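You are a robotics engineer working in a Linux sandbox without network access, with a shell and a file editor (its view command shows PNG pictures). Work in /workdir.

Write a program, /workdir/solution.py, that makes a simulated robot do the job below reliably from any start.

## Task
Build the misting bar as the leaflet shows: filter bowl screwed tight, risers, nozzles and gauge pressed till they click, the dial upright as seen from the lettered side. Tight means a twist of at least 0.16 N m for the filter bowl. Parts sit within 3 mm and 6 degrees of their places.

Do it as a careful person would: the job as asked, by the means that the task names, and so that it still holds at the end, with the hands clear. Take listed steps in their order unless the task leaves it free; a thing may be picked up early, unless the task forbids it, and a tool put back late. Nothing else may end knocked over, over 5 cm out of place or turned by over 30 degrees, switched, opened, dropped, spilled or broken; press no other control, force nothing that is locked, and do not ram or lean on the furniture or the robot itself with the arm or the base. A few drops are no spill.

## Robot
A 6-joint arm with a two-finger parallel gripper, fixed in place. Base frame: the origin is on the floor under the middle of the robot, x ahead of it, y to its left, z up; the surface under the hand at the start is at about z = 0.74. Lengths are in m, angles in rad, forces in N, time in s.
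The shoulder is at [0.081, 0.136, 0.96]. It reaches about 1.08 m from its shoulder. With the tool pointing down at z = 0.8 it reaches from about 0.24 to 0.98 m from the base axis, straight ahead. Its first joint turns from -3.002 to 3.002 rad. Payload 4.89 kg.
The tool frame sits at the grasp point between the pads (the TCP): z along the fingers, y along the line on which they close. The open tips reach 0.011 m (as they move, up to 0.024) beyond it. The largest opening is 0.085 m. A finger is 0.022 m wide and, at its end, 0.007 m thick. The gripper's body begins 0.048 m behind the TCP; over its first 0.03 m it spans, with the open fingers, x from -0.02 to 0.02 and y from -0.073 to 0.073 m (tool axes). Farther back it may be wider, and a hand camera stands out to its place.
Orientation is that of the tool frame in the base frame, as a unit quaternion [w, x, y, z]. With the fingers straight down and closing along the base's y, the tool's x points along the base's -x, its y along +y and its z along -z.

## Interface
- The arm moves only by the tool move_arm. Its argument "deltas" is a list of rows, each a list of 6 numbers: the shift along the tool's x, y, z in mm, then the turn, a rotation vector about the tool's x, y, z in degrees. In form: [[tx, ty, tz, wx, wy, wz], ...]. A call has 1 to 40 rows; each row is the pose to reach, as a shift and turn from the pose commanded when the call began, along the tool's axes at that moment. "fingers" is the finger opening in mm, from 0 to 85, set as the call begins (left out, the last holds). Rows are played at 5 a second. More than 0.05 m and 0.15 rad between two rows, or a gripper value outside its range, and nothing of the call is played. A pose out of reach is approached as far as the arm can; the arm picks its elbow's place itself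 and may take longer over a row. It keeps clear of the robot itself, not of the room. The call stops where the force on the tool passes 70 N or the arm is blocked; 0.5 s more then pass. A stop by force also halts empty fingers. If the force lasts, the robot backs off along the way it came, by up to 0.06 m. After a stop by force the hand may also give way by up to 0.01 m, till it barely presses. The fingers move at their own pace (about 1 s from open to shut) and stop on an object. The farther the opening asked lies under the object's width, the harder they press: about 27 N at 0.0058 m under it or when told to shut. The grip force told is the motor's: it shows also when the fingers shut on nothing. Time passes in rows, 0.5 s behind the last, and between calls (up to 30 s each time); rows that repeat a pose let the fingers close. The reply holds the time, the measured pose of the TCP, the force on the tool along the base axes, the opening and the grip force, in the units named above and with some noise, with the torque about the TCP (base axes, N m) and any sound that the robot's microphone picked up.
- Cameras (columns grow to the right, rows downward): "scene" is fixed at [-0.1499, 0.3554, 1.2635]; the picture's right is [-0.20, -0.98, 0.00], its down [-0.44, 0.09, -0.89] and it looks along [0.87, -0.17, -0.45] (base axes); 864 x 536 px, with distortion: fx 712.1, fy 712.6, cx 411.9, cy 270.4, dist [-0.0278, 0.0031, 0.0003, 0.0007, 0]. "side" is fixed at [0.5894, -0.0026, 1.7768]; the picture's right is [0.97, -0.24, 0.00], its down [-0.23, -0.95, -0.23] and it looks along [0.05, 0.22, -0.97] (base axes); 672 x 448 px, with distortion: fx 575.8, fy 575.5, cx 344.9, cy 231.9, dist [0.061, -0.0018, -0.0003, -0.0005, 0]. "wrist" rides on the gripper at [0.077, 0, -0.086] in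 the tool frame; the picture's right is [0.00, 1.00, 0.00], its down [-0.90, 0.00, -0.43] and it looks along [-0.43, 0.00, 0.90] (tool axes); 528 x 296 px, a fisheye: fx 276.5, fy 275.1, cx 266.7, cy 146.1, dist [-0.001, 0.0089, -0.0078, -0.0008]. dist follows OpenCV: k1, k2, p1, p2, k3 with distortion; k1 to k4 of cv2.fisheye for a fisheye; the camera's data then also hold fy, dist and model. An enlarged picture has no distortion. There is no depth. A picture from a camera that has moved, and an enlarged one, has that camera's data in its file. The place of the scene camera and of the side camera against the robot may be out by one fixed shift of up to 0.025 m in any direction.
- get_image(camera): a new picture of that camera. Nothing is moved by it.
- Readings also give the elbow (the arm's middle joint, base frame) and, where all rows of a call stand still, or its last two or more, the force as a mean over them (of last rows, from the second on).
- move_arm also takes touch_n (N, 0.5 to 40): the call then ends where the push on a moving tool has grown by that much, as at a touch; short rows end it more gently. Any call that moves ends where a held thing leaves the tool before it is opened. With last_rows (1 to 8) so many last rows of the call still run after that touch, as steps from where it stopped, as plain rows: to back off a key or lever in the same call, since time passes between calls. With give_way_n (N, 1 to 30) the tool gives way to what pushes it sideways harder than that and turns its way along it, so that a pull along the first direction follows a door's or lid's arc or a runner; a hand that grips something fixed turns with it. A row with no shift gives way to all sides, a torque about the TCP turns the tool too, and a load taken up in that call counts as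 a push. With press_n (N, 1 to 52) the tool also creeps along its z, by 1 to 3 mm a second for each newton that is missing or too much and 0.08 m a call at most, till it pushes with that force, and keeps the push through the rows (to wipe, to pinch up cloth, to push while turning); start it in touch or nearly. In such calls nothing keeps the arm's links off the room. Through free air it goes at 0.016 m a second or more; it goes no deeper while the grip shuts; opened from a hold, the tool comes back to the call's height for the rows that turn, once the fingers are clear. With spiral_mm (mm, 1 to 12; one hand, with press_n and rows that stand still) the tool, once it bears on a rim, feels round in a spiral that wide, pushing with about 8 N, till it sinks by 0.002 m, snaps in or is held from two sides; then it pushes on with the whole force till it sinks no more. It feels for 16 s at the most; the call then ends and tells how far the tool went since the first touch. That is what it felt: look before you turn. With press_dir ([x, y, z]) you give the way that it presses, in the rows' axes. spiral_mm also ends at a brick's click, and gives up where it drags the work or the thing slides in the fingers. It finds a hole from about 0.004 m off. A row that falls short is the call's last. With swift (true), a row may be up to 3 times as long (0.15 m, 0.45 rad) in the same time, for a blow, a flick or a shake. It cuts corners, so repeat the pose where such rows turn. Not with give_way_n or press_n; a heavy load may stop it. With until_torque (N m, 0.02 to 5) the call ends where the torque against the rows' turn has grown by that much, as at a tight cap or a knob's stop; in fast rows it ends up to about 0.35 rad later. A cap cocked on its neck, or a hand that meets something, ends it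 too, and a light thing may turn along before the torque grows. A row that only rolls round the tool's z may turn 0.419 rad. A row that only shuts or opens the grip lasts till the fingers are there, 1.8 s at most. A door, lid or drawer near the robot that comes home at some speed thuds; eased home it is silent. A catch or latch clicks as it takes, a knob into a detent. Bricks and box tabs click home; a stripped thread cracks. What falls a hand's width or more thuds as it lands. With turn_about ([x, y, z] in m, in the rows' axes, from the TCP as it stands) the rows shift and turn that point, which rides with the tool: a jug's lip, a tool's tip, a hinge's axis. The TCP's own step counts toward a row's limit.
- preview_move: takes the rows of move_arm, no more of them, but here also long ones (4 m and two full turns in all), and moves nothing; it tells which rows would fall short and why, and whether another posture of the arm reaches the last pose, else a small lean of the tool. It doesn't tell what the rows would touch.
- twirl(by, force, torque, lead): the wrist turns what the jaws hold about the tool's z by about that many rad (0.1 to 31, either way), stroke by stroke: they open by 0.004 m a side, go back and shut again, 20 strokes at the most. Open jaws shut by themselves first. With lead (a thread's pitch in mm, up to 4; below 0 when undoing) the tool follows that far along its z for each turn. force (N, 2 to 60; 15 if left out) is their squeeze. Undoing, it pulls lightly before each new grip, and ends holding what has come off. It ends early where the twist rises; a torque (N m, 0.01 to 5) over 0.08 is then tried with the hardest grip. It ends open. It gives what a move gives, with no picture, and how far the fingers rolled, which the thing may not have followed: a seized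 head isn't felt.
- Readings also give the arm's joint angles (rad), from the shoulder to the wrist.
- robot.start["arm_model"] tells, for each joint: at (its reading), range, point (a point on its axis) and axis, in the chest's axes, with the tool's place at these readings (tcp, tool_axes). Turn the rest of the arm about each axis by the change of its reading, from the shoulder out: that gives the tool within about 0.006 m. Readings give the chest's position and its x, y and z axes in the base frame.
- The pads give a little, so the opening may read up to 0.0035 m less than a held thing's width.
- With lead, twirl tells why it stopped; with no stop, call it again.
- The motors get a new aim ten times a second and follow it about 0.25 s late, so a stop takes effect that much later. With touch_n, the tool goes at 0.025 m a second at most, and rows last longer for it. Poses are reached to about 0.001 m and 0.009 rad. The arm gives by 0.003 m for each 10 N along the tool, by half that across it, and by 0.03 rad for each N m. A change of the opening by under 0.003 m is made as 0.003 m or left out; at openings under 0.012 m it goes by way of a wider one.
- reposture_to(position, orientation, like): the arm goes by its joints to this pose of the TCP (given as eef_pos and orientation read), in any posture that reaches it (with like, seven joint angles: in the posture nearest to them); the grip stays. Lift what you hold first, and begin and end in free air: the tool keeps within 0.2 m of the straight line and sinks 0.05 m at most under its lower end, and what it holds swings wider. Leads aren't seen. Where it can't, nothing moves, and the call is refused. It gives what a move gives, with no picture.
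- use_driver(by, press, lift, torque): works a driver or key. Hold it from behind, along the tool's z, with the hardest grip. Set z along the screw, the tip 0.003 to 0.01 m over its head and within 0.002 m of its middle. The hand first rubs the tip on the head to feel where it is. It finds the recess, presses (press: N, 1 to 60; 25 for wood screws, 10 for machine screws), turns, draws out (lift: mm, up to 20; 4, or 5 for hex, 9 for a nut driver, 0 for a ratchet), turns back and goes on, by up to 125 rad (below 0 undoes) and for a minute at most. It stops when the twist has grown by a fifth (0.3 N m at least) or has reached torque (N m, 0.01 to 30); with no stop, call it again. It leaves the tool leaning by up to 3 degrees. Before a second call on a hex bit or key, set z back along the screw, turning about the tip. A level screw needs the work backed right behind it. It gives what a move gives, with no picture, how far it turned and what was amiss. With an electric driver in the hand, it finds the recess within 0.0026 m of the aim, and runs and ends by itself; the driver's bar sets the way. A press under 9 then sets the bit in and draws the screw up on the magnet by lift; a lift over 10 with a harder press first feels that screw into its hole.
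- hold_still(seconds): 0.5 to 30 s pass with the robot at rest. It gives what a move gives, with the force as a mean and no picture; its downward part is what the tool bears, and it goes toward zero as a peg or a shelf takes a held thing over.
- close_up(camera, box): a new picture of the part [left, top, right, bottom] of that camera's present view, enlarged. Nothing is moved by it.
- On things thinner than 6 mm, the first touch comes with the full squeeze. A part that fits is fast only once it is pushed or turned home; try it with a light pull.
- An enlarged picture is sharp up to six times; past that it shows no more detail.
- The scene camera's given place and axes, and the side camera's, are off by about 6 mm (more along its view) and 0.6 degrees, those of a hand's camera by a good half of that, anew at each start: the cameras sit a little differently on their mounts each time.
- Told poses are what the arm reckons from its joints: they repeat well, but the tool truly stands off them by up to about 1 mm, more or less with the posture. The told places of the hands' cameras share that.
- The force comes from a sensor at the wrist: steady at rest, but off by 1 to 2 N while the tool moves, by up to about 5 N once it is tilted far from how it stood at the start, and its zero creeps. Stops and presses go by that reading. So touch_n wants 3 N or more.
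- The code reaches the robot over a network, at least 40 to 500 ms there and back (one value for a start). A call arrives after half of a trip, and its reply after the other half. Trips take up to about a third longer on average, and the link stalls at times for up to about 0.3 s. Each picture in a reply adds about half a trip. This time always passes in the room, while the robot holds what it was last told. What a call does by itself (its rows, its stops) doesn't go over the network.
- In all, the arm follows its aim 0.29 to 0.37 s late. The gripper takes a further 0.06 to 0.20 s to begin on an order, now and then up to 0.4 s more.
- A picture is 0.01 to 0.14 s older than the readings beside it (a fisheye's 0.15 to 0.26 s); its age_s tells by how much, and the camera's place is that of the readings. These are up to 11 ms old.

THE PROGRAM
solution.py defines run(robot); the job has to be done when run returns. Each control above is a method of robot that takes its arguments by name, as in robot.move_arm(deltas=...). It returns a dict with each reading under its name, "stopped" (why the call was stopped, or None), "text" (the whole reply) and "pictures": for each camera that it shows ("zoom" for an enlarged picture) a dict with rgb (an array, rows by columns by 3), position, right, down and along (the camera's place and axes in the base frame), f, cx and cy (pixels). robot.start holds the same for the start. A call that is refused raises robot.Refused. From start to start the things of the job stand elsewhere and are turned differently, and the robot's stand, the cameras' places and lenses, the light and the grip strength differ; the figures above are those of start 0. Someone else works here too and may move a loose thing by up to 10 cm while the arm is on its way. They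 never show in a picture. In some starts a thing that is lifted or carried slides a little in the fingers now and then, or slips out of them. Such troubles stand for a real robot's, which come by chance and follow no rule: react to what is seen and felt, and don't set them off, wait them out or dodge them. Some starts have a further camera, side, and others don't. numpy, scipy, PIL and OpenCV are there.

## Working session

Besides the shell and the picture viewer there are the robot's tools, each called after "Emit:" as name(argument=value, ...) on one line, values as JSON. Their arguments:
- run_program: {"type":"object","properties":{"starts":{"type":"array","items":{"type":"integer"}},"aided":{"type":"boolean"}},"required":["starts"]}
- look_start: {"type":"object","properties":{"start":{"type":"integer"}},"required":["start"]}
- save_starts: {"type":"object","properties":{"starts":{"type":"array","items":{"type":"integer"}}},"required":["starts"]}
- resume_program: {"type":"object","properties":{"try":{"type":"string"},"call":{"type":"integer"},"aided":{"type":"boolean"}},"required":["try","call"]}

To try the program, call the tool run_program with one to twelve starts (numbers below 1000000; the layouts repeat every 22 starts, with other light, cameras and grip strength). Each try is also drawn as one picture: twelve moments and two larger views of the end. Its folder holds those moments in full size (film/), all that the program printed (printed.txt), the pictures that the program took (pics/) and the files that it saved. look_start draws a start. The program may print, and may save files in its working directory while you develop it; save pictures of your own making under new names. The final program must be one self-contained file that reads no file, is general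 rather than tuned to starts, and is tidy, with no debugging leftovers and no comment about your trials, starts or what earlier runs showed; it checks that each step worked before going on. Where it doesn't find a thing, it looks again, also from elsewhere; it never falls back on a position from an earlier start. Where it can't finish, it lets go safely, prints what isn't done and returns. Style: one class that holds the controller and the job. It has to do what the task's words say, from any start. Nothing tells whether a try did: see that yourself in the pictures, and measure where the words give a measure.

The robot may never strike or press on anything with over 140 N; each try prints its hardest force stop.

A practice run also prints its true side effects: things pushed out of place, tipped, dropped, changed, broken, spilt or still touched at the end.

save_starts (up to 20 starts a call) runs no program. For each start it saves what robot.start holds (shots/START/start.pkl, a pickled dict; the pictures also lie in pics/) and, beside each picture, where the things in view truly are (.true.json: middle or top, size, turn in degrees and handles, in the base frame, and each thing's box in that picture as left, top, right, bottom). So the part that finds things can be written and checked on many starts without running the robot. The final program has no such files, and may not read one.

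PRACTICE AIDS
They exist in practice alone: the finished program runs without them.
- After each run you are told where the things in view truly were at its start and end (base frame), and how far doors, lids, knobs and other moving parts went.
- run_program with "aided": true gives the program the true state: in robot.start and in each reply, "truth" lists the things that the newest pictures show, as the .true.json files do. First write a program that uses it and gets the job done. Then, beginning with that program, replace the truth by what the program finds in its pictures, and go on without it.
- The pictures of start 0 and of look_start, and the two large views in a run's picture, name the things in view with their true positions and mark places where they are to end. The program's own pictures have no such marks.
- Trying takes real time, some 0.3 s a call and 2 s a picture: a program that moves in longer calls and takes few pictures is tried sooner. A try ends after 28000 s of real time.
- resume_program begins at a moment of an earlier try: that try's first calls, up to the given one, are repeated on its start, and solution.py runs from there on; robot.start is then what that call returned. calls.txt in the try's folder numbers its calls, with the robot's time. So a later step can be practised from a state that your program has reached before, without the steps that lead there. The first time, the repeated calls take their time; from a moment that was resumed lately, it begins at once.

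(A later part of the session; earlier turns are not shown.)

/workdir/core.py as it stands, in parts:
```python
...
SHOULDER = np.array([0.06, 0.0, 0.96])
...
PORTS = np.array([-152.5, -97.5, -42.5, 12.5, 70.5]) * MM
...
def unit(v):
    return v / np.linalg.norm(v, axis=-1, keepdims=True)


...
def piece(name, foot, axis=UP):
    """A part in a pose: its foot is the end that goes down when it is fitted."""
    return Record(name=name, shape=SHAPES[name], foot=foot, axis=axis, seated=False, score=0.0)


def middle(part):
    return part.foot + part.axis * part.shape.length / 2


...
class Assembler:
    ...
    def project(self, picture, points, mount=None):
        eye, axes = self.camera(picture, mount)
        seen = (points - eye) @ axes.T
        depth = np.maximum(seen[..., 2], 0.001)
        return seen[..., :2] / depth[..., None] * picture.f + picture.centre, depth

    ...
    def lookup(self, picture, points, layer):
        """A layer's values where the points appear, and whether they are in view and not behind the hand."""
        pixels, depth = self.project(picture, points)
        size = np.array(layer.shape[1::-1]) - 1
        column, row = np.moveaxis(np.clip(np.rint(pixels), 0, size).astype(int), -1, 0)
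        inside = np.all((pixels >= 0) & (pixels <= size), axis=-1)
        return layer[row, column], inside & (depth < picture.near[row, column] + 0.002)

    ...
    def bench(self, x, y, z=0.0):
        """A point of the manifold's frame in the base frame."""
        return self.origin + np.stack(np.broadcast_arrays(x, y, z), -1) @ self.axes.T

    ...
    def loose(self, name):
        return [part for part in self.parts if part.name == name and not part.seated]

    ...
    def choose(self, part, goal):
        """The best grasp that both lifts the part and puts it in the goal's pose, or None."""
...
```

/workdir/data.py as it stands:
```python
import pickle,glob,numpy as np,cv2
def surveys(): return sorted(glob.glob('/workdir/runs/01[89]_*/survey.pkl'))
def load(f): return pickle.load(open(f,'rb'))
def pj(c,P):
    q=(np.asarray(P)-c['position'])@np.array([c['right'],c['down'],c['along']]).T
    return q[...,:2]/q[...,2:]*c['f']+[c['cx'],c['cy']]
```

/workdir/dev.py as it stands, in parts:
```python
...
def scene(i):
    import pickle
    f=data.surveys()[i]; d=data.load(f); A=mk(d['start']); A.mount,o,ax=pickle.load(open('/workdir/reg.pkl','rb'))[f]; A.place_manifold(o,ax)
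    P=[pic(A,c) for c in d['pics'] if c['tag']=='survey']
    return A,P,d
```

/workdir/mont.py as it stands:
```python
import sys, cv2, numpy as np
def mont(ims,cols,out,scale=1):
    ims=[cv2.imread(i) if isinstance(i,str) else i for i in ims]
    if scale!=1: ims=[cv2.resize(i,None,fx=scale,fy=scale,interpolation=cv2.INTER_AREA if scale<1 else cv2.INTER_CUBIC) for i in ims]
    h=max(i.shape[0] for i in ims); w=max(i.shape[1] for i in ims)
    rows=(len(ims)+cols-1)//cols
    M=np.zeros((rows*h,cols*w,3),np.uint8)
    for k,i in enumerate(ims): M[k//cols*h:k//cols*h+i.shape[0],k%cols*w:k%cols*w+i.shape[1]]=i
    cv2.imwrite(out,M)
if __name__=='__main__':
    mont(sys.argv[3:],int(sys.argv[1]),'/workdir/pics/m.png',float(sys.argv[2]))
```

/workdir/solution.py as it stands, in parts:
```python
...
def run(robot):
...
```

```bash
                self.rise(0.05)
        except RuntimeError as trouble:
            print(f"{goal.name}: {trouble}")

    def set_aside(self):
        """Lays the held part down in the open."""
        part = self.held
        self.check_grip()
        rests = self.rests(part) + [piece(part.name, np.r_[middle(rest)[:2], self.origin[2]])
                                    for rest in self.rests(part)[::5]]
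        ease = [self.ease(*self.poses(self.grip, rest.foot + MM * UP, rest.axis), part, part.shape.girth + 0.01, 0.03,
                          False).max() - 0.05 * k for k, rest in enumerate(rests)]
        self.lay_down(rests[np.argmax(ease)])

    def build(self):
        """Fits the parts in the leaflet's order."""
        self.survey()
        self.install("cartridge", self.bench(SPIGOT, 0, BAR_TOP + 0.010))
        self.install("bowl", self.bench(SPIGOT, 0, BAR_TOP))
        self.install("gauge", self.bench(PORTS[4], 0, BAR_TOP + 0.002))
        ports = dict(zip(COLOURS, PORTS))
        order = sorted(COLOURS, key=lambda colour: SHAPES[f"{colour} riser"].length)
        tops = {}
        for colour in order:
            part = self.install(f"{colour} riser", self.bench(ports[colour], 0, BAR_TOP + 0.002))
            tops[colour] = self.bench(ports[colour], 0, BAR_TOP + 0.002 + part.shape.length)
        for colour in order:
            self.install("strainer", tops[colour] - 0.015 * UP)
        for colour in order:
            self.install(f"{colour} nozzle", tops[colour] - 0.011 * UP)
'''
s=s.replace("self.wood, self.tare = None, np.zeros(6)","self.wood, self.tare, self.last_seen = None, np.zeros(6), None")
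open('core.py','w').write(s)
E
cat > t_plan.py <<'E'
from dev import *
import pickle,sys
for i in map(int,sys.argv[1:]):
    A=pickle.load(open(f'/tmp/A{i}.pkl','rb')); d=data.load(data.surveys()[i]); t=time.time()
    A.parts=[piece(p.name,p.foot,p.axis) for p in map(truth_part,d['truth']) if p]; A.origin[2]=0.74; A.place_manifold(A.origin,A.axes)
    for p in A.parts:
        if abs(p.axis[2])<0.2: p.foot[2]=0.74+p.shape.radius
    ports=dict(zip(COLOURS,PORTS)); order=['red','yellow','blue','green']; top=lambda c:0.038+SHAPES[c+' riser'].length
    steps=[('cartridge',SPIGOT,.046),('bowl',SPIGOT,.036),('gauge',PORTS[4],.038)]+[(c+' riser',ports[c],.038) for c in order]+[('strainer',ports[c],top(c)-.015) for c in order]+[(c+' nozzle',ports[c],top(c)-.011) for c in order]
    out=[]
    for name,x,z in steps:
        p=A.loose(name)[0]; goal=piece(name,A.bench(x,0,z))
        try:
            pl=A.plan(p,goal); ax=p.axis@pl.R
            out.append(f"{name[0]}{name.split()[-1][:3]}:{pl.merit:.1f}/{np.degrees(np.arctan2(ax[0],-ax[2])):.0f}"+('' if pl.goal is goal else '*'))
        except RuntimeError as e: out.append(name+' FAIL')
        p.foot,p.axis,p.seated=goal.foot,UP,True
    print(i,*out,round(time.time()-t))
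E
(python t_plan.py 0 1 2 3 4 5 > /tmp/a.txt 2>&1 &  python t_plan.py 6 7 8 9 10 11 > /tmp/b.txt 2>&1; wait); cat /tmp/a.txt /tmp/b.txt
```

```text
0 ccar:0.9/0 bbow:0.3/60 ggau:0.9/0 rris:0.9/0 yris:0.9/0 bris:1.0/0 gris:1.0/0 sstr:0.4/0 sstr:0.4/0 sstr:0.4/0 sstr:0.4/-15 rnoz:-0.2/-60 ynoz:-0.1/-105* bnoz:0.5/105* gnoz:-0.1/75 44
1 ccar:0.8/-15 bbow:0.7/-105* ggau:0.8/-15 rris:0.9/0 yris:0.9/0 bris:0.9/0 gris:0.9/0 sstr:0.4/0 sstr:0.3/-15 sstr:0.4/0 sstr:0.4/0 rnoz:0.1/90* ynoz:-0.1/-75 bnoz:-0.2/-45 gnoz:0.4/-90* 36
2 ccar:0.9/0 bbow:0.1/60 ggau:0.7/-30 rris:0.9/0 yris:0.9/0 bris:1.0/0 gris:1.0/0 sstr:0.4/0 sstr:0.4/0 sstr:0.4/0 sstr:0.3/15 rnoz:-0.2/-75 ynoz:-0.1/-60 bnoz:-0.5/90* gnoz:-0.0/-75 45
3 ccar:0.9/-15 bbow:-0.6/75 ggau:0.9/0 rris:0.9/0 yris:0.9/0 bris:0.9/0 gris:0.9/0 sstr:0.4/0 sstr:0.4/-15 strainer FAIL sstr:0.4/0 rnoz:0.6/90* ynoz:-0.3/45 blue nozzle FAIL gnoz:-0.1/75 100
4 ccar:0.7/-30 bbow:0.6/105* ggau:0.8/-15 rris:0.9/0 yris:0.9/0 bris:0.9/0 gris:0.9/0 sstr:0.4/0 sstr:0.4/-15 sstr:0.4/-15 sstr:0.4/0 rnoz:-0.1/-60 ynoz:-0.2/60 bnoz:0.4/-90* gnoz:-0.0/-75 35
5 ccar:0.8/-15 bbow:0.1/120* ggau:0.8/15 rris:0.9/0 yris:0.9/0 bris:0.9/0 gris:0.9/0 sstr:0.3/-15 sstr:0.4/0 sstr:0.4/0 sstr:0.4/0 rnoz:-0.2/-60 ynoz:-0.1/-75 bnoz:0.7/90* gnoz:-0.2/-90* 39
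6 ccar:0.9/0 bbow:0.5/-105* ggau:0.9/0 rris:0.9/0 yris:0.9/0 bris:0.9/0 gris:0.9/0 sstr:0.4/0 sstr:0.3/-15 sstr:0.4/0 sstr:0.3/-15 rnoz:0.7/90* ynoz:-0.1/-75 bnoz:-0.1/60 gnoz:-0.1/-75 36
7 ccar:0.4/-45 bbow:0.4/-60 ggau:0.9/0 rris:0.9/0 yris:0.9/0 bris:0.9/0 gris:0.9/0 sstr:-0.0/-30 sstr:0.4/0 sstr:0.4/0 sstr:0.4/0 rnoz:-0.6/-60 ynoz:-0.2/-45 bnoz:-0.1/-75 green nozzle FAIL 69
8 ccar:0.9/0 bbow:0.5/45 ggau:0.9/0 rris:0.9/0 yris:0.9/0 bris:0.9/0 gris:0.9/0 sstr:0.4/0 sstr:0.4/-15 sstr:0.4/0 sstr:0.0/-15 rnoz:-0.2/60 ynoz:-0.1/-60 bnoz:-0.1/-45 gnoz:-0.2/-75 53
9 ccar:0.9/0 bbow:0.7/105* ggau:0.9/0 rris:0.9/0 yris:0.9/0 bris:0.9/0 gris:0.9/0 sstr:0.4/0 sstr:0.4/0 sstr:0.3/-15 sstr:0.4/0 rnoz:0.4/-90* yellow nozzle FAIL bnoz:-0.3/-75 gnoz:-0.1/-75 79
10 ccar:0.7/-30 bbow:-0.7/120* ggau:0.9/-15 rris:0.9/0 yris:0.9/-15 bris:0.9/0 gris:0.9/-15 sstr:0.4/-15 sstr:0.4/-15 sstr:0.3/0 sstr:0.4/-15 rnoz:-0.5/-75 ynoz:-0.3/-75 blue nozzle FAIL gnoz:-0.0/-75 38
11 ccar:0.9/0 bbow:0.5/-45 ggau:0.9/0 rris:0.9/0 yris:0.9/0 bris:0.9/0 gris:0.9/0 sstr:0.4/0 sstr:0.2/0 sstr:0.4/-15 sstr:-0.0/-30 rnoz:0.8/90* ynoz:0.2/90* bnoz:-0.1/-30 gnoz:-0.1/75 49
```

```bash
cd /workdir; cat > t_v.py <<'E'
from dev import *
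import pickle,cProfile,pstats
ims=[]
for i,name in ((3,'strainer'),(3,'blue nozzle'),(7,'green nozzle'),(9,'yellow nozzle'),(10,'blue nozzle'),(10,'bowl')):
    A=pickle.load(open(f'/tmp/A{i}.pkl','rb')); _,P,d=scene(i)
    T=[p for p in map(truth_part,d['truth']) if p and p.name==name]; t=min(T,key=lambda p:p.axis[2])
    print(i,name,np.round((middle(t)-A.origin)@A.axes*1e3),np.round(t.axis@A.axes,2),'base',np.round((SHOULDER-A.origin)@A.axes,2))
    k=max(range(len(P)),key=lambda k:A.lookup(P[k],middle(t),P[k].near)[1]*unit(P[k].position-middle(t))[2])
    im=cv2.getRectSubPix(np.ascontiguousarray(P[k].rgb[...,::-1]),(130,130),tuple(map(float,A.project(P[k],middle(t))[0]))); ims.append(cv2.resize(im,None,fx=2,fy=2,interpolation=cv2.INTER_CUBIC))
mont(ims,6,'pics/m.png')
p=A.loose('red nozzle')[0]
cProfile.run("A.choose(p,piece(p.name,A.bench(PORTS[1],0,0.096)))",'/tmp/prof'); pstats.Stats('/tmp/prof').sort_stats('tottime').print_stats(7)
E
rm -f pics/m.png; python t_v.py | cut -c1-150 | grep -v '^$'
```

```text
3 strainer [   9. -188.   12.] [ 0.  0. -1.] base [-0.32 -0.68  0.22]
3 blue nozzle [ 57. -93.  11.] [-0.82  0.57  0.  ] base [-0.32 -0.68  0.22]
7 green nozzle [-342.  180.   12.] [-0.73  0.68  0.  ] base [-0.42 -0.73  0.22]
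9 yellow nozzle [-236.  -91.   12.] [ 0.94 -0.34  0.  ] base [-0.29 -0.69  0.22]
10 blue nozzle [-399.   22.   12.] [-0.09 -1.    0.  ] base [-0.37 -0.83  0.22]
10 bowl [252.   2.  23.] [ 0.97  0.22 -0.03] base [-0.37 -0.83  0.22]Traceback (most recent call last):
  File "/workdir/t_v.py", line 12, in <module>
    cProfile.run("A.choose(p,piece(p.name,A.bench(PORTS[1],0,0.096)))",'/tmp/prof'); pstats.Stats('/tmp/prof').sort_stats('tottime').print_stats(7)
    ~~~~~~~~~~~~^^^^^^^^^^^^^^^^^^^^^^^^^^^^^^^^^^^^^^^^^^^^^^^^^^^^^^^^^^^^^^^^^^^
    return _pyprofile._Utils(Profile).run(statement, filename, sort)
           ~~~~~~~~~~~~~~~~~~~~~~~~~~~~~~^^^^^^^^^^^^^^^^^^^^^^^^^^^
    prof.run(statement)
    ~~~~~~~~^^^^^^^^^^^
    return self.runctx(cmd, dict, dict)
           ~~~~~~~~~~~^^^^^^^^^^^^^^^^^
    exec(cmd, globals, locals)
    ~~~~^^^^^^^^^^^^^^^^^^^^^^
  File "<string>", line 1, in <module>
  File "/workdir/core.py", line 975, in choose
    grasps, best = self.grasps(part.shape), None
                   ~~~~~~~~~~~^^^^^^^^^^^^
  File "/workdir/core.py", line 916, in grasps
    foot = np.stack([aside, 0 * aside, self.tip(form.girth) - deep], -1) - form.grip * axis
                                                ^^^^^^^^^^
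AttributeError: 'types.SimpleNamespace' object has no attribute 'girth'
```

View /workdir/pics/m.png

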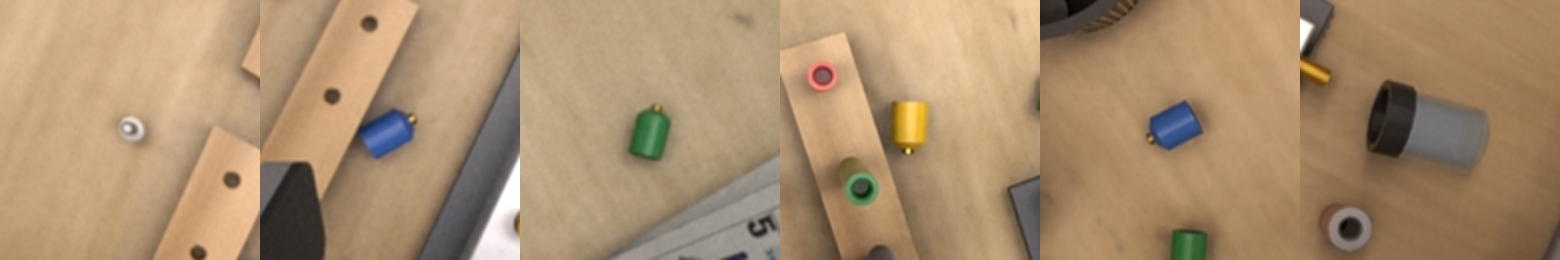

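```bash
cd /workdir; ls; wc -l core.py; sed -n 1,420p core.py
```

```text
__pycache__
base.py
common.py
core.py
core_v1.py
data.py
dev.py
kin.py
mont.py
pics
reg.pkl
runs
shots
show.sh
solution.py
start0
t_cal.py
t_col.py
t_col2.py
t_det.py
t_find.py
t_plan.py
t_prof.py
t_reg.py
t_v.py
vis0.py
1333 core.py
"""Builds the misting bar of the leaflet with one arm and its hand camera."""
from types import SimpleNamespace as Record

import cv2
import numpy as np
from scipy import ndimage, stats
from scipy.spatial.transform import Rotation

MM = 0.001
UP = np.array([0.0, 0.0, 1.0])
TABLE_Z = 0.74

# The arm and the hand.
SHOULDER = np.array([0.06, 0.0, 0.96])
UPPER_ARM, FOREARM, WRIST_1, WRIST_2, HAND = 0.425, 0.392, 0.134, 0.100, 0.2421
JOINT_LOW = np.array([-2.0, -0.35, 0.30, -1.0, 0.35, -2.9])
JOINT_HIGH = np.array([2.3, 1.70, 2.50, 4.0, 2.60, 2.9])
LENS = np.array([0.077, 0.0, -0.086])
LENS_AXES = np.array([[0.0, 1.0, 0.0], [-0.9026, 0.0, -0.4304], [-0.4304, 0.0, 0.9026]])
OPEN = 0.085

# Colour classes of pixels, as bits.
WOOD, LIGHT, GREY, DARK, DIM, RED, GREEN, BLUE, YELLOW, ORANGE, SEEN = (1 << bit for bit in range(11))
NEUTRAL = LIGHT | GREY | DARK
COLOURS = {"blue": BLUE, "red": RED, "green": GREEN, "yellow": YELLOW}
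KIT = ([f"{colour} {kind}" for kind in ("riser", "nozzle") for colour in COLOURS]
       + ["cartridge", "gauge", "bowl"] + 4 * ["strainer"])


def shape(profile, keys=(), grip=0.0, entry=0.0, clicks=False):
    """A solid of revolution, in mm.

    profile: rows of height, radius and the colours of the band that ends there.
    keys: colours by which it is spotted, each with the height of that patch's middle.
    grip: the height at which it is held. entry: how far it slides onto its seat.
    """
    h, r, paint = np.array(profile, float).T
    bands = np.array([h[:-1], h[1:], np.maximum(r[:-1], r[1:])])[:, np.diff(h) > 0] * MM
    return Record(h=h * MM, r=r * MM, paint=paint.astype(int), length=h.max() * MM, radius=r.max() * MM, bands=bands,
                  keys=keys, grip=grip * MM, girth=2 * np.interp(grip, h, r) * MM, entry=entry * MM, clicks=clicks)


def riser(length, colour):
    return shape([(0, 0, 0), (0, 2.7, colour), (2, 4, colour), (14, 4, colour), (14, 7, colour), (length, 7, colour),
                  (length, 4.5, colour), (length, 0, 0)], [(colour, length / 2 + 7)], length - 14, 14, True)


def nozzle(colour):
    return shape([(0, 0, 0), (0, 9.3, colour | DARK), (0, 10.8, colour), (22.8, 10.8, colour), (27.6, 4, colour),
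                  (27.6, 3.3, 0), (30.2, 3.3, YELLOW | DIM), (30.2, 0, YELLOW | DIM)], [(colour, 13)], 12, 20, True)


SHAPES = {
    "cartridge": shape([(0, 0, 0), (0, 7, NEUTRAL), (0, 12, NEUTRAL), (6, 12, ORANGE), (20, 12, GREY | DIM),
                        (26, 12, ORANGE), (40, 12, GREY | DIM), (46, 12, ORANGE), (46, 7, NEUTRAL), (46, 0, NEUTRAL)],
                       [(ORANGE, 23), (NEUTRAL, 46)], 34, 14),
    "bowl": shape([(0, 0, 0), (0, 22.3, NEUTRAL), (17, 22.3, DARK), (17, 20.5, DARK), (61, 20.5, LIGHT | GREY),
                   (66, 16, LIGHT | GREY), (66, 0, LIGHT | GREY)], [(NEUTRAL, 32), (DARK, 9)], 46, 50),
    "gauge": shape([(0, 0, 0), (0, 3, YELLOW | DIM), (1.5, 4, 0), (22, 4, YELLOW | DIM), (22, 20, DARK),
                    (41, 20, DARK), (42, 18.2, 0), (42, 0, LIGHT)], [(NEUTRAL, 31), (LIGHT, 42)], 32, 14, True),
    "strainer": shape([(0, 0, 0), (0, 2.4, NEUTRAL | DIM), (1, 3.2, 0), (15, 3.2, NEUTRAL | DIM), (15, 6, LIGHT | GREY),
                       (24, 6, LIGHT | GREY), (24, 0, LIGHT)], [(LIGHT, 21)], 19.5, 15),
    "blue riser": riser(99, BLUE), "red riser": riser(69, RED),
    "green riser": riser(114, GREEN), "yellow riser": riser(84, YELLOW),
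    **{name + " nozzle": nozzle(colour) for name, colour in COLOURS.items()},
    "port": shape([(0, 0, 0), (0, 9.2, 0), (16, 9.2, YELLOW), (16, 0, YELLOW)]),
    "spigot": shape([(0, 0, 0), (0, 16.8, 0), (9, 16.8, DARK), (9, 4.9, DARK), (21, 4.9, DARK), (24, 3, DARK),
                     (24, 0, DARK)]),
}

# The manifold in its own frame: x runs to the spigot, the lettered side faces -y.
PORTS = np.array([-152.5, -97.5, -42.5, 12.5, 70.5]) * MM
SPIGOT, BAR_TOP = 134.5 * MM, 36 * MM
BODY = np.array([[(-182.5, -45, 0), (167.5, 45, 8)], [(-176.5, -21, 0), (161.5, 21, 36)],
                 [(160, -6, 17), (182.5, 6, 29)]]) * MM
RACKS, RACK_TOP, STEM = [(252, 40), (180, 40)], 23 * MM, 14 * MM

# The map of the bench, in the manifold's frame.
MAP_CORNER, MAP_SIZE, CELL = np.array([-0.66, -0.45]), np.array([1.2, 0.9]), 3 * MM
MAP_X, MAP_Y = (corner + CELL * np.arange(round(side / CELL)) for corner, side in zip(MAP_CORNER, MAP_SIZE))
CLUTTER_TOP, LEAFLET_SLOPE = 0.3, 1.9

# Views of the survey: the spot looked at, the lean of the line of sight, and the roll of the wrist.
SURVEY = [((0.0, 0.0), (0.0, -0.5), 0.0), ((0.22, 0.05), (0.1, 0.1), 1.5), ((0.22, -0.05), (-0.6, 0.1), 1.5),
          ((0.2, 0.0), (-0.1, -0.7), 0.0), ((0.0, -0.1), (0.0, 0.4), -1.5), ((0.0, 0.05), (-0.1, 0.0), -1.5),
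          ((-0.1, -0.05), (0.6, -0.1), 0.0), ((-0.3, 0.0), (0.1, -0.7), 1.5), ((-0.3, 0.1), (0.0, 0.0), 1.5),
          ((-0.3, -0.1), (0.0, 0.4), 0.0), ((-0.25, -0.05), (-0.6, 0.0), 0.0)]

# The job.
NEEDLE = np.radians(225)
THREAD_DEPTH, TIGHT = 6 * MM, 0.22
HOVER = 0.06
AZIMUTHS = np.radians(np.arange(0, 360, 15))


def unit(v):
    return v / np.linalg.norm(v, axis=-1, keepdims=True)


def dot(a, b):
    return np.sum(a * b, axis=-1)


def turn(rotation_vector):
    return Rotation.from_rotvec(rotation_vector).as_matrix()


def heading(angle):
    return np.stack([np.cos(angle), np.sin(angle), np.zeros_like(angle)], -1)


def across(axis):
    """Two unit vectors at right angles to the axis and to each other."""
    first = unit(np.cross(axis, UP if abs(axis[2]) < 0.9 else [1.0, 0.0, 0.0]))
    return first, np.cross(axis, first)


def piece(name, foot, axis=UP):
    """A part in a pose: its foot is the end that goes down when it is fitted."""
    return Record(name=name, shape=SHAPES[name], foot=foot, axis=axis, seated=False, score=0.0)


def middle(part):
    return part.foot + part.axis * part.shape.length / 2


def outside(excess):
    """Signed distance to a box, from how far each coordinate lies beyond its faces."""
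    return np.linalg.norm(np.maximum(excess, 0), axis=-1) + np.minimum(excess.max(axis=-1), 0)


class Assembler:
    def __init__(self, robot):
        self.robot = robot
        self.lens = robot.start["pictures"]["wrist"]
        self.mount = np.zeros(6)
        self.origin, self.axes = np.array([0.0, 0.0, TABLE_Z]), np.eye(3)
        self.table_end, self.table_front = 0.25, -0.2
        self.clutter, self.distances = None, None
        self.held, self.grip, self.clicked = None, None, False
        self.wood, self.tare, self.last_seen = None, np.zeros(6), None
        self.body, self.fittings, self.racks, self.parts = [], [], [], []
        self.note(robot.start)

    # ---- kinematics ----

    @staticmethod
    def links(q):
        """Joint positions and the tool pose for rows of joint angles."""
        out, left = heading(q[:, 0]), heading(q[:, 0] + np.pi / 2)

        def lean(angle):
            return np.sin(angle)[:, None] * out + np.cos(angle)[:, None] * UP

        pitch = q[:, 1] + q[:, 2] - q[:, 3]
        elbow = SHOULDER + UPPER_ARM * lean(q[:, 1])
        wrist0 = elbow + FOREARM * lean(q[:, 1] + q[:, 2])
        wrist1 = wrist0 + WRIST_1 * left
        ahead = lean(pitch + np.pi / 2)
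        wrist2 = wrist1 + WRIST_2 * ahead
        z = np.cos(q[:, 4:5]) * left + np.sin(q[:, 4:5]) * lean(pitch + np.pi)
        x = -np.cos(q[:, 5:]) * ahead - np.sin(q[:, 5:]) * np.cross(z, ahead)
        return Record(left=left, ahead=ahead, elbow=elbow, wrist0=wrist0, wrist1=wrist1, wrist2=wrist2,
                      p=wrist2 + HAND * z, R=np.stack([x, np.cross(z, x), z], -1))

    @staticmethod
    def joints(p, R):
        """Joint angles for rows of tool poses; NaN where the arm cannot reach."""
        x, z = R[:, :, 0], R[:, :, 2]
        wrist = p - HAND * z - SHOULDER
        with np.errstate(invalid="ignore"):
            pan = np.arctan2(wrist[:, 1], wrist[:, 0]) - np.arcsin(WRIST_1 / np.hypot(wrist[:, 0], wrist[:, 1]))
            pan = (pan + np.pi) % (2 * np.pi) - np.pi
            out, left = heading(pan), heading(pan + np.pi / 2)
            pitch = np.arctan2(-dot(z, out), -z[:, 2])
            ahead = np.cos(pitch)[:, None] * out - np.sin(pitch)[:, None] * UP
            wrist = wrist - WRIST_2 * ahead
            far, high = dot(wrist, out), wrist[:, 2]
            bend = np.arccos((far ** 2 + high ** 2 - UPPER_ARM ** 2 - FOREARM ** 2) / (2 * UPPER_ARM * FOREARM))
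            lift = np.arctan2(far, high) - np.arctan2(FOREARM * np.sin(bend), UPPER_ARM + FOREARM * np.cos(bend))
            roll = np.arctan2(-dot(x, np.cross(z, ahead)), -dot(x, ahead))
            return np.stack([pan, lift, bend, lift + bend - pitch, np.arccos(dot(z, left)), roll], -1)

    @staticmethod
    def tip(width):
        """How far the fingertips reach beyond the TCP at this opening."""
        return 0.024 - 0.057 * (1 - np.cos(np.arcsin(width / 0.114 - 0.103)))

    # ---- collisions ----

    def hand_spheres(self, width):
        """The hand as rows of x, y, z and radius in the tool frame."""
        finger = [(x, y, 0, 0) for x in (-11, 0, 11) for y in (0, 7.5)] + [(x, 0, -6, 0) for x in (-11, 11)]
        finger += [(x, 4, z, 4) for x in (-7, 0, 7) for z in (-4, -12, -20, -29)]
        finger += [(x, y, z, r) for x in (-6, 6) for y, z, r in ((9, -11, 5), (9, -20, 6), (9, -30, 6), (11, -42, 9),
                                                                 (21, -52, 10))]
        finger = np.array(finger) * MM + [0, width / 2, self.tip(width), 0]
        knuckle = np.array([0, 0.054, -0.078, 0.018])
        side = np.vstack([finger, knuckle, (knuckle + finger[-1] * [0, 1, 1, 1.6]) / 2])
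        body = np.array([(0, 0, -75, 30), (0, 0, -105, 43), (0, 0, -135, 43), (83, 0, -99, 26), (55, 0, -115, 18),
                         (-50, 0, -110, 27)]) * MM
        return np.vstack([side, side * [1, -1, 1, 1], body])

    def solids(self, points, skip=(), reach=0.002):
        """Distance from points to the table, the manifold, the racks and the parts; true up to the given reach."""
        flat = points.reshape(-1, 3)
        x, y, z = np.ascontiguousarray(flat.T)
        gap = z - self.origin[2]

        def within(centre, half):
            low, high = centre - half - reach, centre + half + reach
            return np.flatnonzero((z < high[2]) & (x > low[0]) & (x < high[0]) & (y > low[1]) & (y < high[1]))

        for box in self.body + self.racks:
            close = within(box.middle, np.abs(box.axes) @ box.half)
            if len(close):
                gap[close] = np.minimum(gap[close], outside(np.abs((flat[close] - box.middle) @ box.axes) - box.half))
        for part in self.fittings + self.parts:
            if not any(part is other for other in skip):
                close = within(middle(part), np.abs(part.axis) * part.shape.length / 2 + part.shape.radius)
                if len(close):
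                    gap[close] = np.minimum(gap[close], self.gap_to(part, flat[close]))
        return gap.reshape(points.shape[:-1])

    @staticmethod
    def gap_to(part, points):
        """Distance from points to a part, which is taken as a stack of cylinders."""
        offset = points - part.foot
        height = (offset @ part.axis)[..., None]
        aside = np.linalg.norm(offset - height * part.axis, axis=-1, keepdims=True)
        low, high, radius = part.shape.bands
        return outside(np.stack([np.maximum(low - height, height - high), aside - radius], -1)).min(axis=-1)

    def room(self, points):
        """Distance from points to the wall at the table's end and to the other things that stand on the table."""
        local = (points - self.origin) @ self.axes
        gap = self.table_end - local[..., 0]
        if self.distances is None:
            return np.minimum(gap, local[..., 2] - CLUTTER_TOP + 0.02)
        index = (local - np.r_[MAP_CORNER, 0])[..., ::-1] / (2 * CELL)
        nearest = np.clip(np.rint(index), 0, np.array(self.distances.shape) - 1).astype(int)
        beyond = np.linalg.norm(index - nearest, axis=-1) * 2 * CELL
        mapped = self.distances[nearest[..., 0], nearest[..., 1], nearest[..., 2]]
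        return np.minimum(gap, np.where(beyond > 2 * CELL, np.hypot(mapped, beyond), mapped))

    def clearance(self, q, width, skip=(), reach=0.03, laden=False):
        """Least gap between the robot, with what it holds if laden, and its surroundings, for rows of joint angles."""
        gap = np.full(len(q), -1.0)
        valid = np.all(np.isfinite(q), axis=1)
        arm = self.links(q[valid])
        hand = self.hand_spheres(width)
        if laden:
            skin = self.samples(piece(self.held.name, self.grip.foot, self.grip.axis), LENS)[::3, :3]
            hand = np.vstack([hand, np.column_stack([skin, np.full(len(skin), MM)])])
        centres = [arm.elbow, arm.elbow + 0.14 * arm.left, (arm.elbow + arm.wrist0) / 2,
                   arm.wrist0 - 0.02 * arm.left, arm.wrist0 + 0.06 * arm.left, arm.wrist1 - 0.015 * arm.ahead,
                   arm.wrist2 - 0.015 * arm.R[:, :, 2], arm.wrist2 + 0.06 * arm.R[:, :, 2]]
        radii = np.r_[hand[:, 3], 0.085, 0.085, 0.06, 0.07, 0.06, 0.07, 0.07, 0.05]
        points = np.concatenate([arm.p[:, None] + hand[:, :3] @ arm.R.transpose(0, 2, 1), np.stack(centres, 1)], 1)
        gaps = self.room(points) - radii - 0.004
        for group in (radii <= 0.01, radii > 0.01):
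            near = self.solids(points[:, group], skip, reach + radii[group].max()) - radii[group]
            gaps[:, group] = np.minimum(gaps[:, group], near)
        gap[valid] = np.minimum(gaps.min(axis=1), reach)
        return gap

    def postures(self, p, R):
        """Like joints, but also NaN outside the joint ranges that keep the arm off its own body."""
        q = self.joints(p, R)
        q[~np.all((q > JOINT_LOW) & (q < JOINT_HIGH), axis=1)] = np.nan
        return q

    # ---- moving ----

    def note(self, reply):
        self.reply = reply
        self.p = np.array(reply["eef_pos"], float)
        self.R = Rotation.from_quat(np.roll(reply["orientation"], -1)).as_matrix()
        self.q = np.delete(reply["joint angles"], 2)
        self.width = float(np.clip(reply["gripper_width"], 0, OPEN))
        self.load = np.r_[reply["force"], reply["torque"]] - self.tare
        self.clicked |= "snap" in str(reply.get("heard")) or "click" in str(reply.get("heard"))
        if self.held:
            self.held.foot, self.held.axis = self.p + self.R @ self.grip.foot, self.R @ self.grip.axis
            if self.width < self.grip.width - 0.005 or "left the" in str(reply["stopped"]):
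                self.forget(self.held)
                raise RuntimeError("it slipped out of the fingers")
        return reply

    def play(self, p, R, **options):
        """Sends rows of tool poses to the arm; True if they were played to their end."""
        for first in range(0, len(p), 40):
            shifts = (p[first:first + 40] - self.p) @ self.R / MM
            turns = Rotation.from_matrix(self.R.T @ R[first:first + 40]).as_rotvec(degrees=True)
            reply = self.note(self.robot.move_arm(deltas=np.hstack([shifts, turns]).tolist(), **options))
            if reply["stopped"] or any(key.startswith("out of reach") for key in reply):
                return False
        return True

    @staticmethod
    def line(p0, R0, p1, R1, step):
        """Poses along a straight line, without the first."""
        swing = Rotation.from_matrix(R1 @ R0.T).as_rotvec()
        count = int(max(np.linalg.norm(p1 - p0) / step, np.linalg.norm(swing) / 0.1)) + 1
        share = np.arange(1, count + 1)[:, None] / count
        return p0 + share * (p1 - p0), turn(share * swing) @ R0

    def follow(self, path, **options):
        """Plays a finely sampled joint path in as few rows as the arm accepts, and lets the arm settle."""
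        arm = self.links(path)
        rows, p, R = [], self.p, self.R
        for k in range(1, len(path)):
            if np.linalg.norm(arm.p[k] - p) > 0.044 or np.trace(R.T @ arm.R[k]) < 1 + 2 * np.cos(0.135):
                rows.append(k - 1)
                p, R = arm.p[k - 1], arm.R[k - 1]
        rows += [len(path) - 1] * 3
        return self.play(arm.p[rows], arm.R[rows], **options)

    @staticmethod
    def between(stops):
        """A joint path through the given postures."""
        legs = [np.linspace(a, b, int(np.abs(b - a) @ [1, 1, 1, 0.5, 0.5, 0.5] / 0.012) + 2)
                for a, b in zip(stops, stops[1:])]
        return np.vstack(legs)

    def raised(self, q, rise):
        """Postures that lift the tool from q, drawing it in where the arm would not reach."""
        arm = self.links(q[None])
        share = np.linspace(0, 1, 5)[1:, None]
        for pull in (0.0, 0.4, 1.0, -0.4):
            way = UP + pull * unit((SHOULDER - arm.p[0]) * [1, 1, 0])
            stops = self.postures(arm.p + share * rise * way, np.repeat(arm.R, len(share), 0))
            if np.all(np.isfinite(stops)):
                return list(stops)
        return []

    def travel(self, goal, width):
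        """Takes the arm to a posture along a path that keeps clear of everything known."""
        start = self.joints(self.p[None], self.R[None])[0]
        best, best_path = -np.inf, None
        for height, tucked in ((0, 0), (0.12, 0), (0.2, 0), (0.28, 0), (0.38, 0), (0.28, 1), (0.38, 1)):
            up, down = [self.raised(q, max(TABLE_Z + height - self.links(q[None]).p[0, 2], 0)) for q in (start, goal)]
            middle = [np.array([q[0], -0.1, 1.8, 1.9, np.pi / 2, q[5]]) for q in (start, goal)] if tucked else []
            path = self.between([start] + up + middle + down[::-1] + [goal])
            gaps = self.clearance(path[::2], max(width, self.width), [self.held], laden=bool(self.held))
            p = self.links(path[::2]).p
            wanted = np.minimum(gaps[0] + 0.2 * np.linalg.norm(p - p[0], axis=1),
                                gaps[-1] + 0.2 * np.linalg.norm(p - p[-1], axis=1))
            spare = np.min(gaps - np.minimum(wanted, 0.03))
            if spare > best:
                best, best_path = spare, path
            if spare > -0.002:
                break
        fingers = {} if self.held else {"fingers": width / MM}
        return best > -0.015 and self.follow(best_path, **fingers)

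    # ---- pictures ----

    def develop(self, shot, wood=None):
        """Turns a camera's reply into a picture with colour classes, which are taken relative to the table top."""
        logs = np.log(cv2.GaussianBlur(shot["rgb"].astype(np.float32), (0, 0), 0.7) + 12)
        tint, light = logs[..., :2] - logs[..., 1:], logs.mean(axis=2)
        if wood is None:
            warm = tint[tint.sum(axis=2) > 0.3]
            counts, first, second = np.histogram2d(*warm.T, bins=[np.arange(-0.1, 0.7, 0.01)] * 2)
            peak = np.unravel_index(ndimage.gaussian_filter(counts, 1.5).argmax(), counts.shape)
            wood = np.array([first[peak[0]], second[peak[1]]]) + 0.005
        u, v = np.moveaxis(tint - wood.astype(np.float32), 2, 0)
        woody = (np.abs(u - 0.02) < 0.08) & (np.abs(v - 0.03) < 0.13)
        light = light - np.percentile(light[woody] if woody.mean() > 0.03 else light, 60)
        pale = (np.abs(u + 0.13) < 0.13) & (np.abs(v + 0.25) < 0.15)
        classes = sum(bit * test.astype(np.uint16) for bit, test in (
            (WOOD, woody & (light > -0.8)), (DIM, (np.abs(u) < 0.17) & (np.abs(v) < 0.25) & (light < -0.3)),
            (LIGHT, pale & (light > -0.15)), (GREY, pale & (light > -0.9) & (light < 0.1)),
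            (DARK, (np.abs(u + 0.08) < 0.2) & (np.abs(v + 0.12) < 0.25) & (light < -0.7)),
            (RED, (u > 0.2) & (v < 0.5 * u - 0.08)), (GREEN, (u < -0.18) & (v > -0.1)),
            (BLUE, (v < -0.38) & (u + v < -0.56)), (YELLOW, (v > 0.28) & (u > -0.18) & (u < 0.4 * v + 0.03)),
            (ORANGE, (u > 0.15) & (v > 0.5 * u - 0.17) & (v < 2.2 * u)), (SEEN, shot["rgb"].any(axis=2))))
        left, _, right = np.linalg.svd([shot["right"], shot["down"], shot["along"]])
        return Record(position=np.array(shot["position"]), axes=left @ right, f=shot["f"], wood=wood,
                      centre=np.array([shot["cx"], shot["cy"]]), classes=classes.astype(np.uint16),
                      tones=np.dstack([0.6 * light, u, v]), near=np.full(u.shape, np.inf, np.float32), blurred={})

    def mask_hand(self, picture):
        """Notes how far from the lens the hand is in each pixel that it covers."""
        spheres = self.hand_spheres(self.width)
        spheres = spheres[spheres[:, 2] > -0.07]
        seen = (spheres[:, :3] - LENS) @ LENS_AXES.T
        for k in np.argsort(-seen[:, 2]):
            pixel = seen[k, :2] / seen[k, 2] * picture.f + picture.centre
            size = (spheres[k, 3] + 0.001) * picture.f * np.linalg.norm(seen[k]) / seen[k, 2] ** 2
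            cv2.circle(picture.near, tuple(pixel.astype(int).tolist()), int(size), float(seen[k, 2]), -1)

    def camera(self, picture, mount=None):
        """Where the lens was and how it was turned, corrected for the way it sits on its mount."""
        mount = self.mount if mount is None else mount
        return picture.position + mount[:3] @ picture.axes, turn(mount[3:]) @ picture.axes

    def project(self, picture, points, mount=None):
        eye, axes = self.camera(picture, mount)
        seen = (points - eye) @ axes.T
        depth = np.maximum(seen[..., 2], 0.001)
        return seen[..., :2] / depth[..., None] * picture.f + picture.centre, depth

    def rays(self, picture, pixels):
        eye, axes = self.camera(picture)
        flat = (pixels - picture.centre) / picture.f
        return eye, unit(np.column_stack([flat, np.ones(len(flat))]) @ axes)

    def lookup(self, picture, points, layer):
        """A layer's values where the points appear, and whether they are in view and not behind the hand."""
        pixels, depth = self.project(picture, points)
        size = np.array(layer.shape[1::-1]) - 1
        column, row = np.moveaxis(np.clip(np.rint(pixels), 0, size).astype(int), -1, 0)
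        inside = np.all((pixels >= 0) & (pixels <= size), axis=-1)
        return layer[row, column], inside & (depth < picture.near[row, column] + 0.002)

    @staticmethod
    def blobs(picture, paint):
        """Middles and areas, in pixels, of the patches of the given colours."""
```

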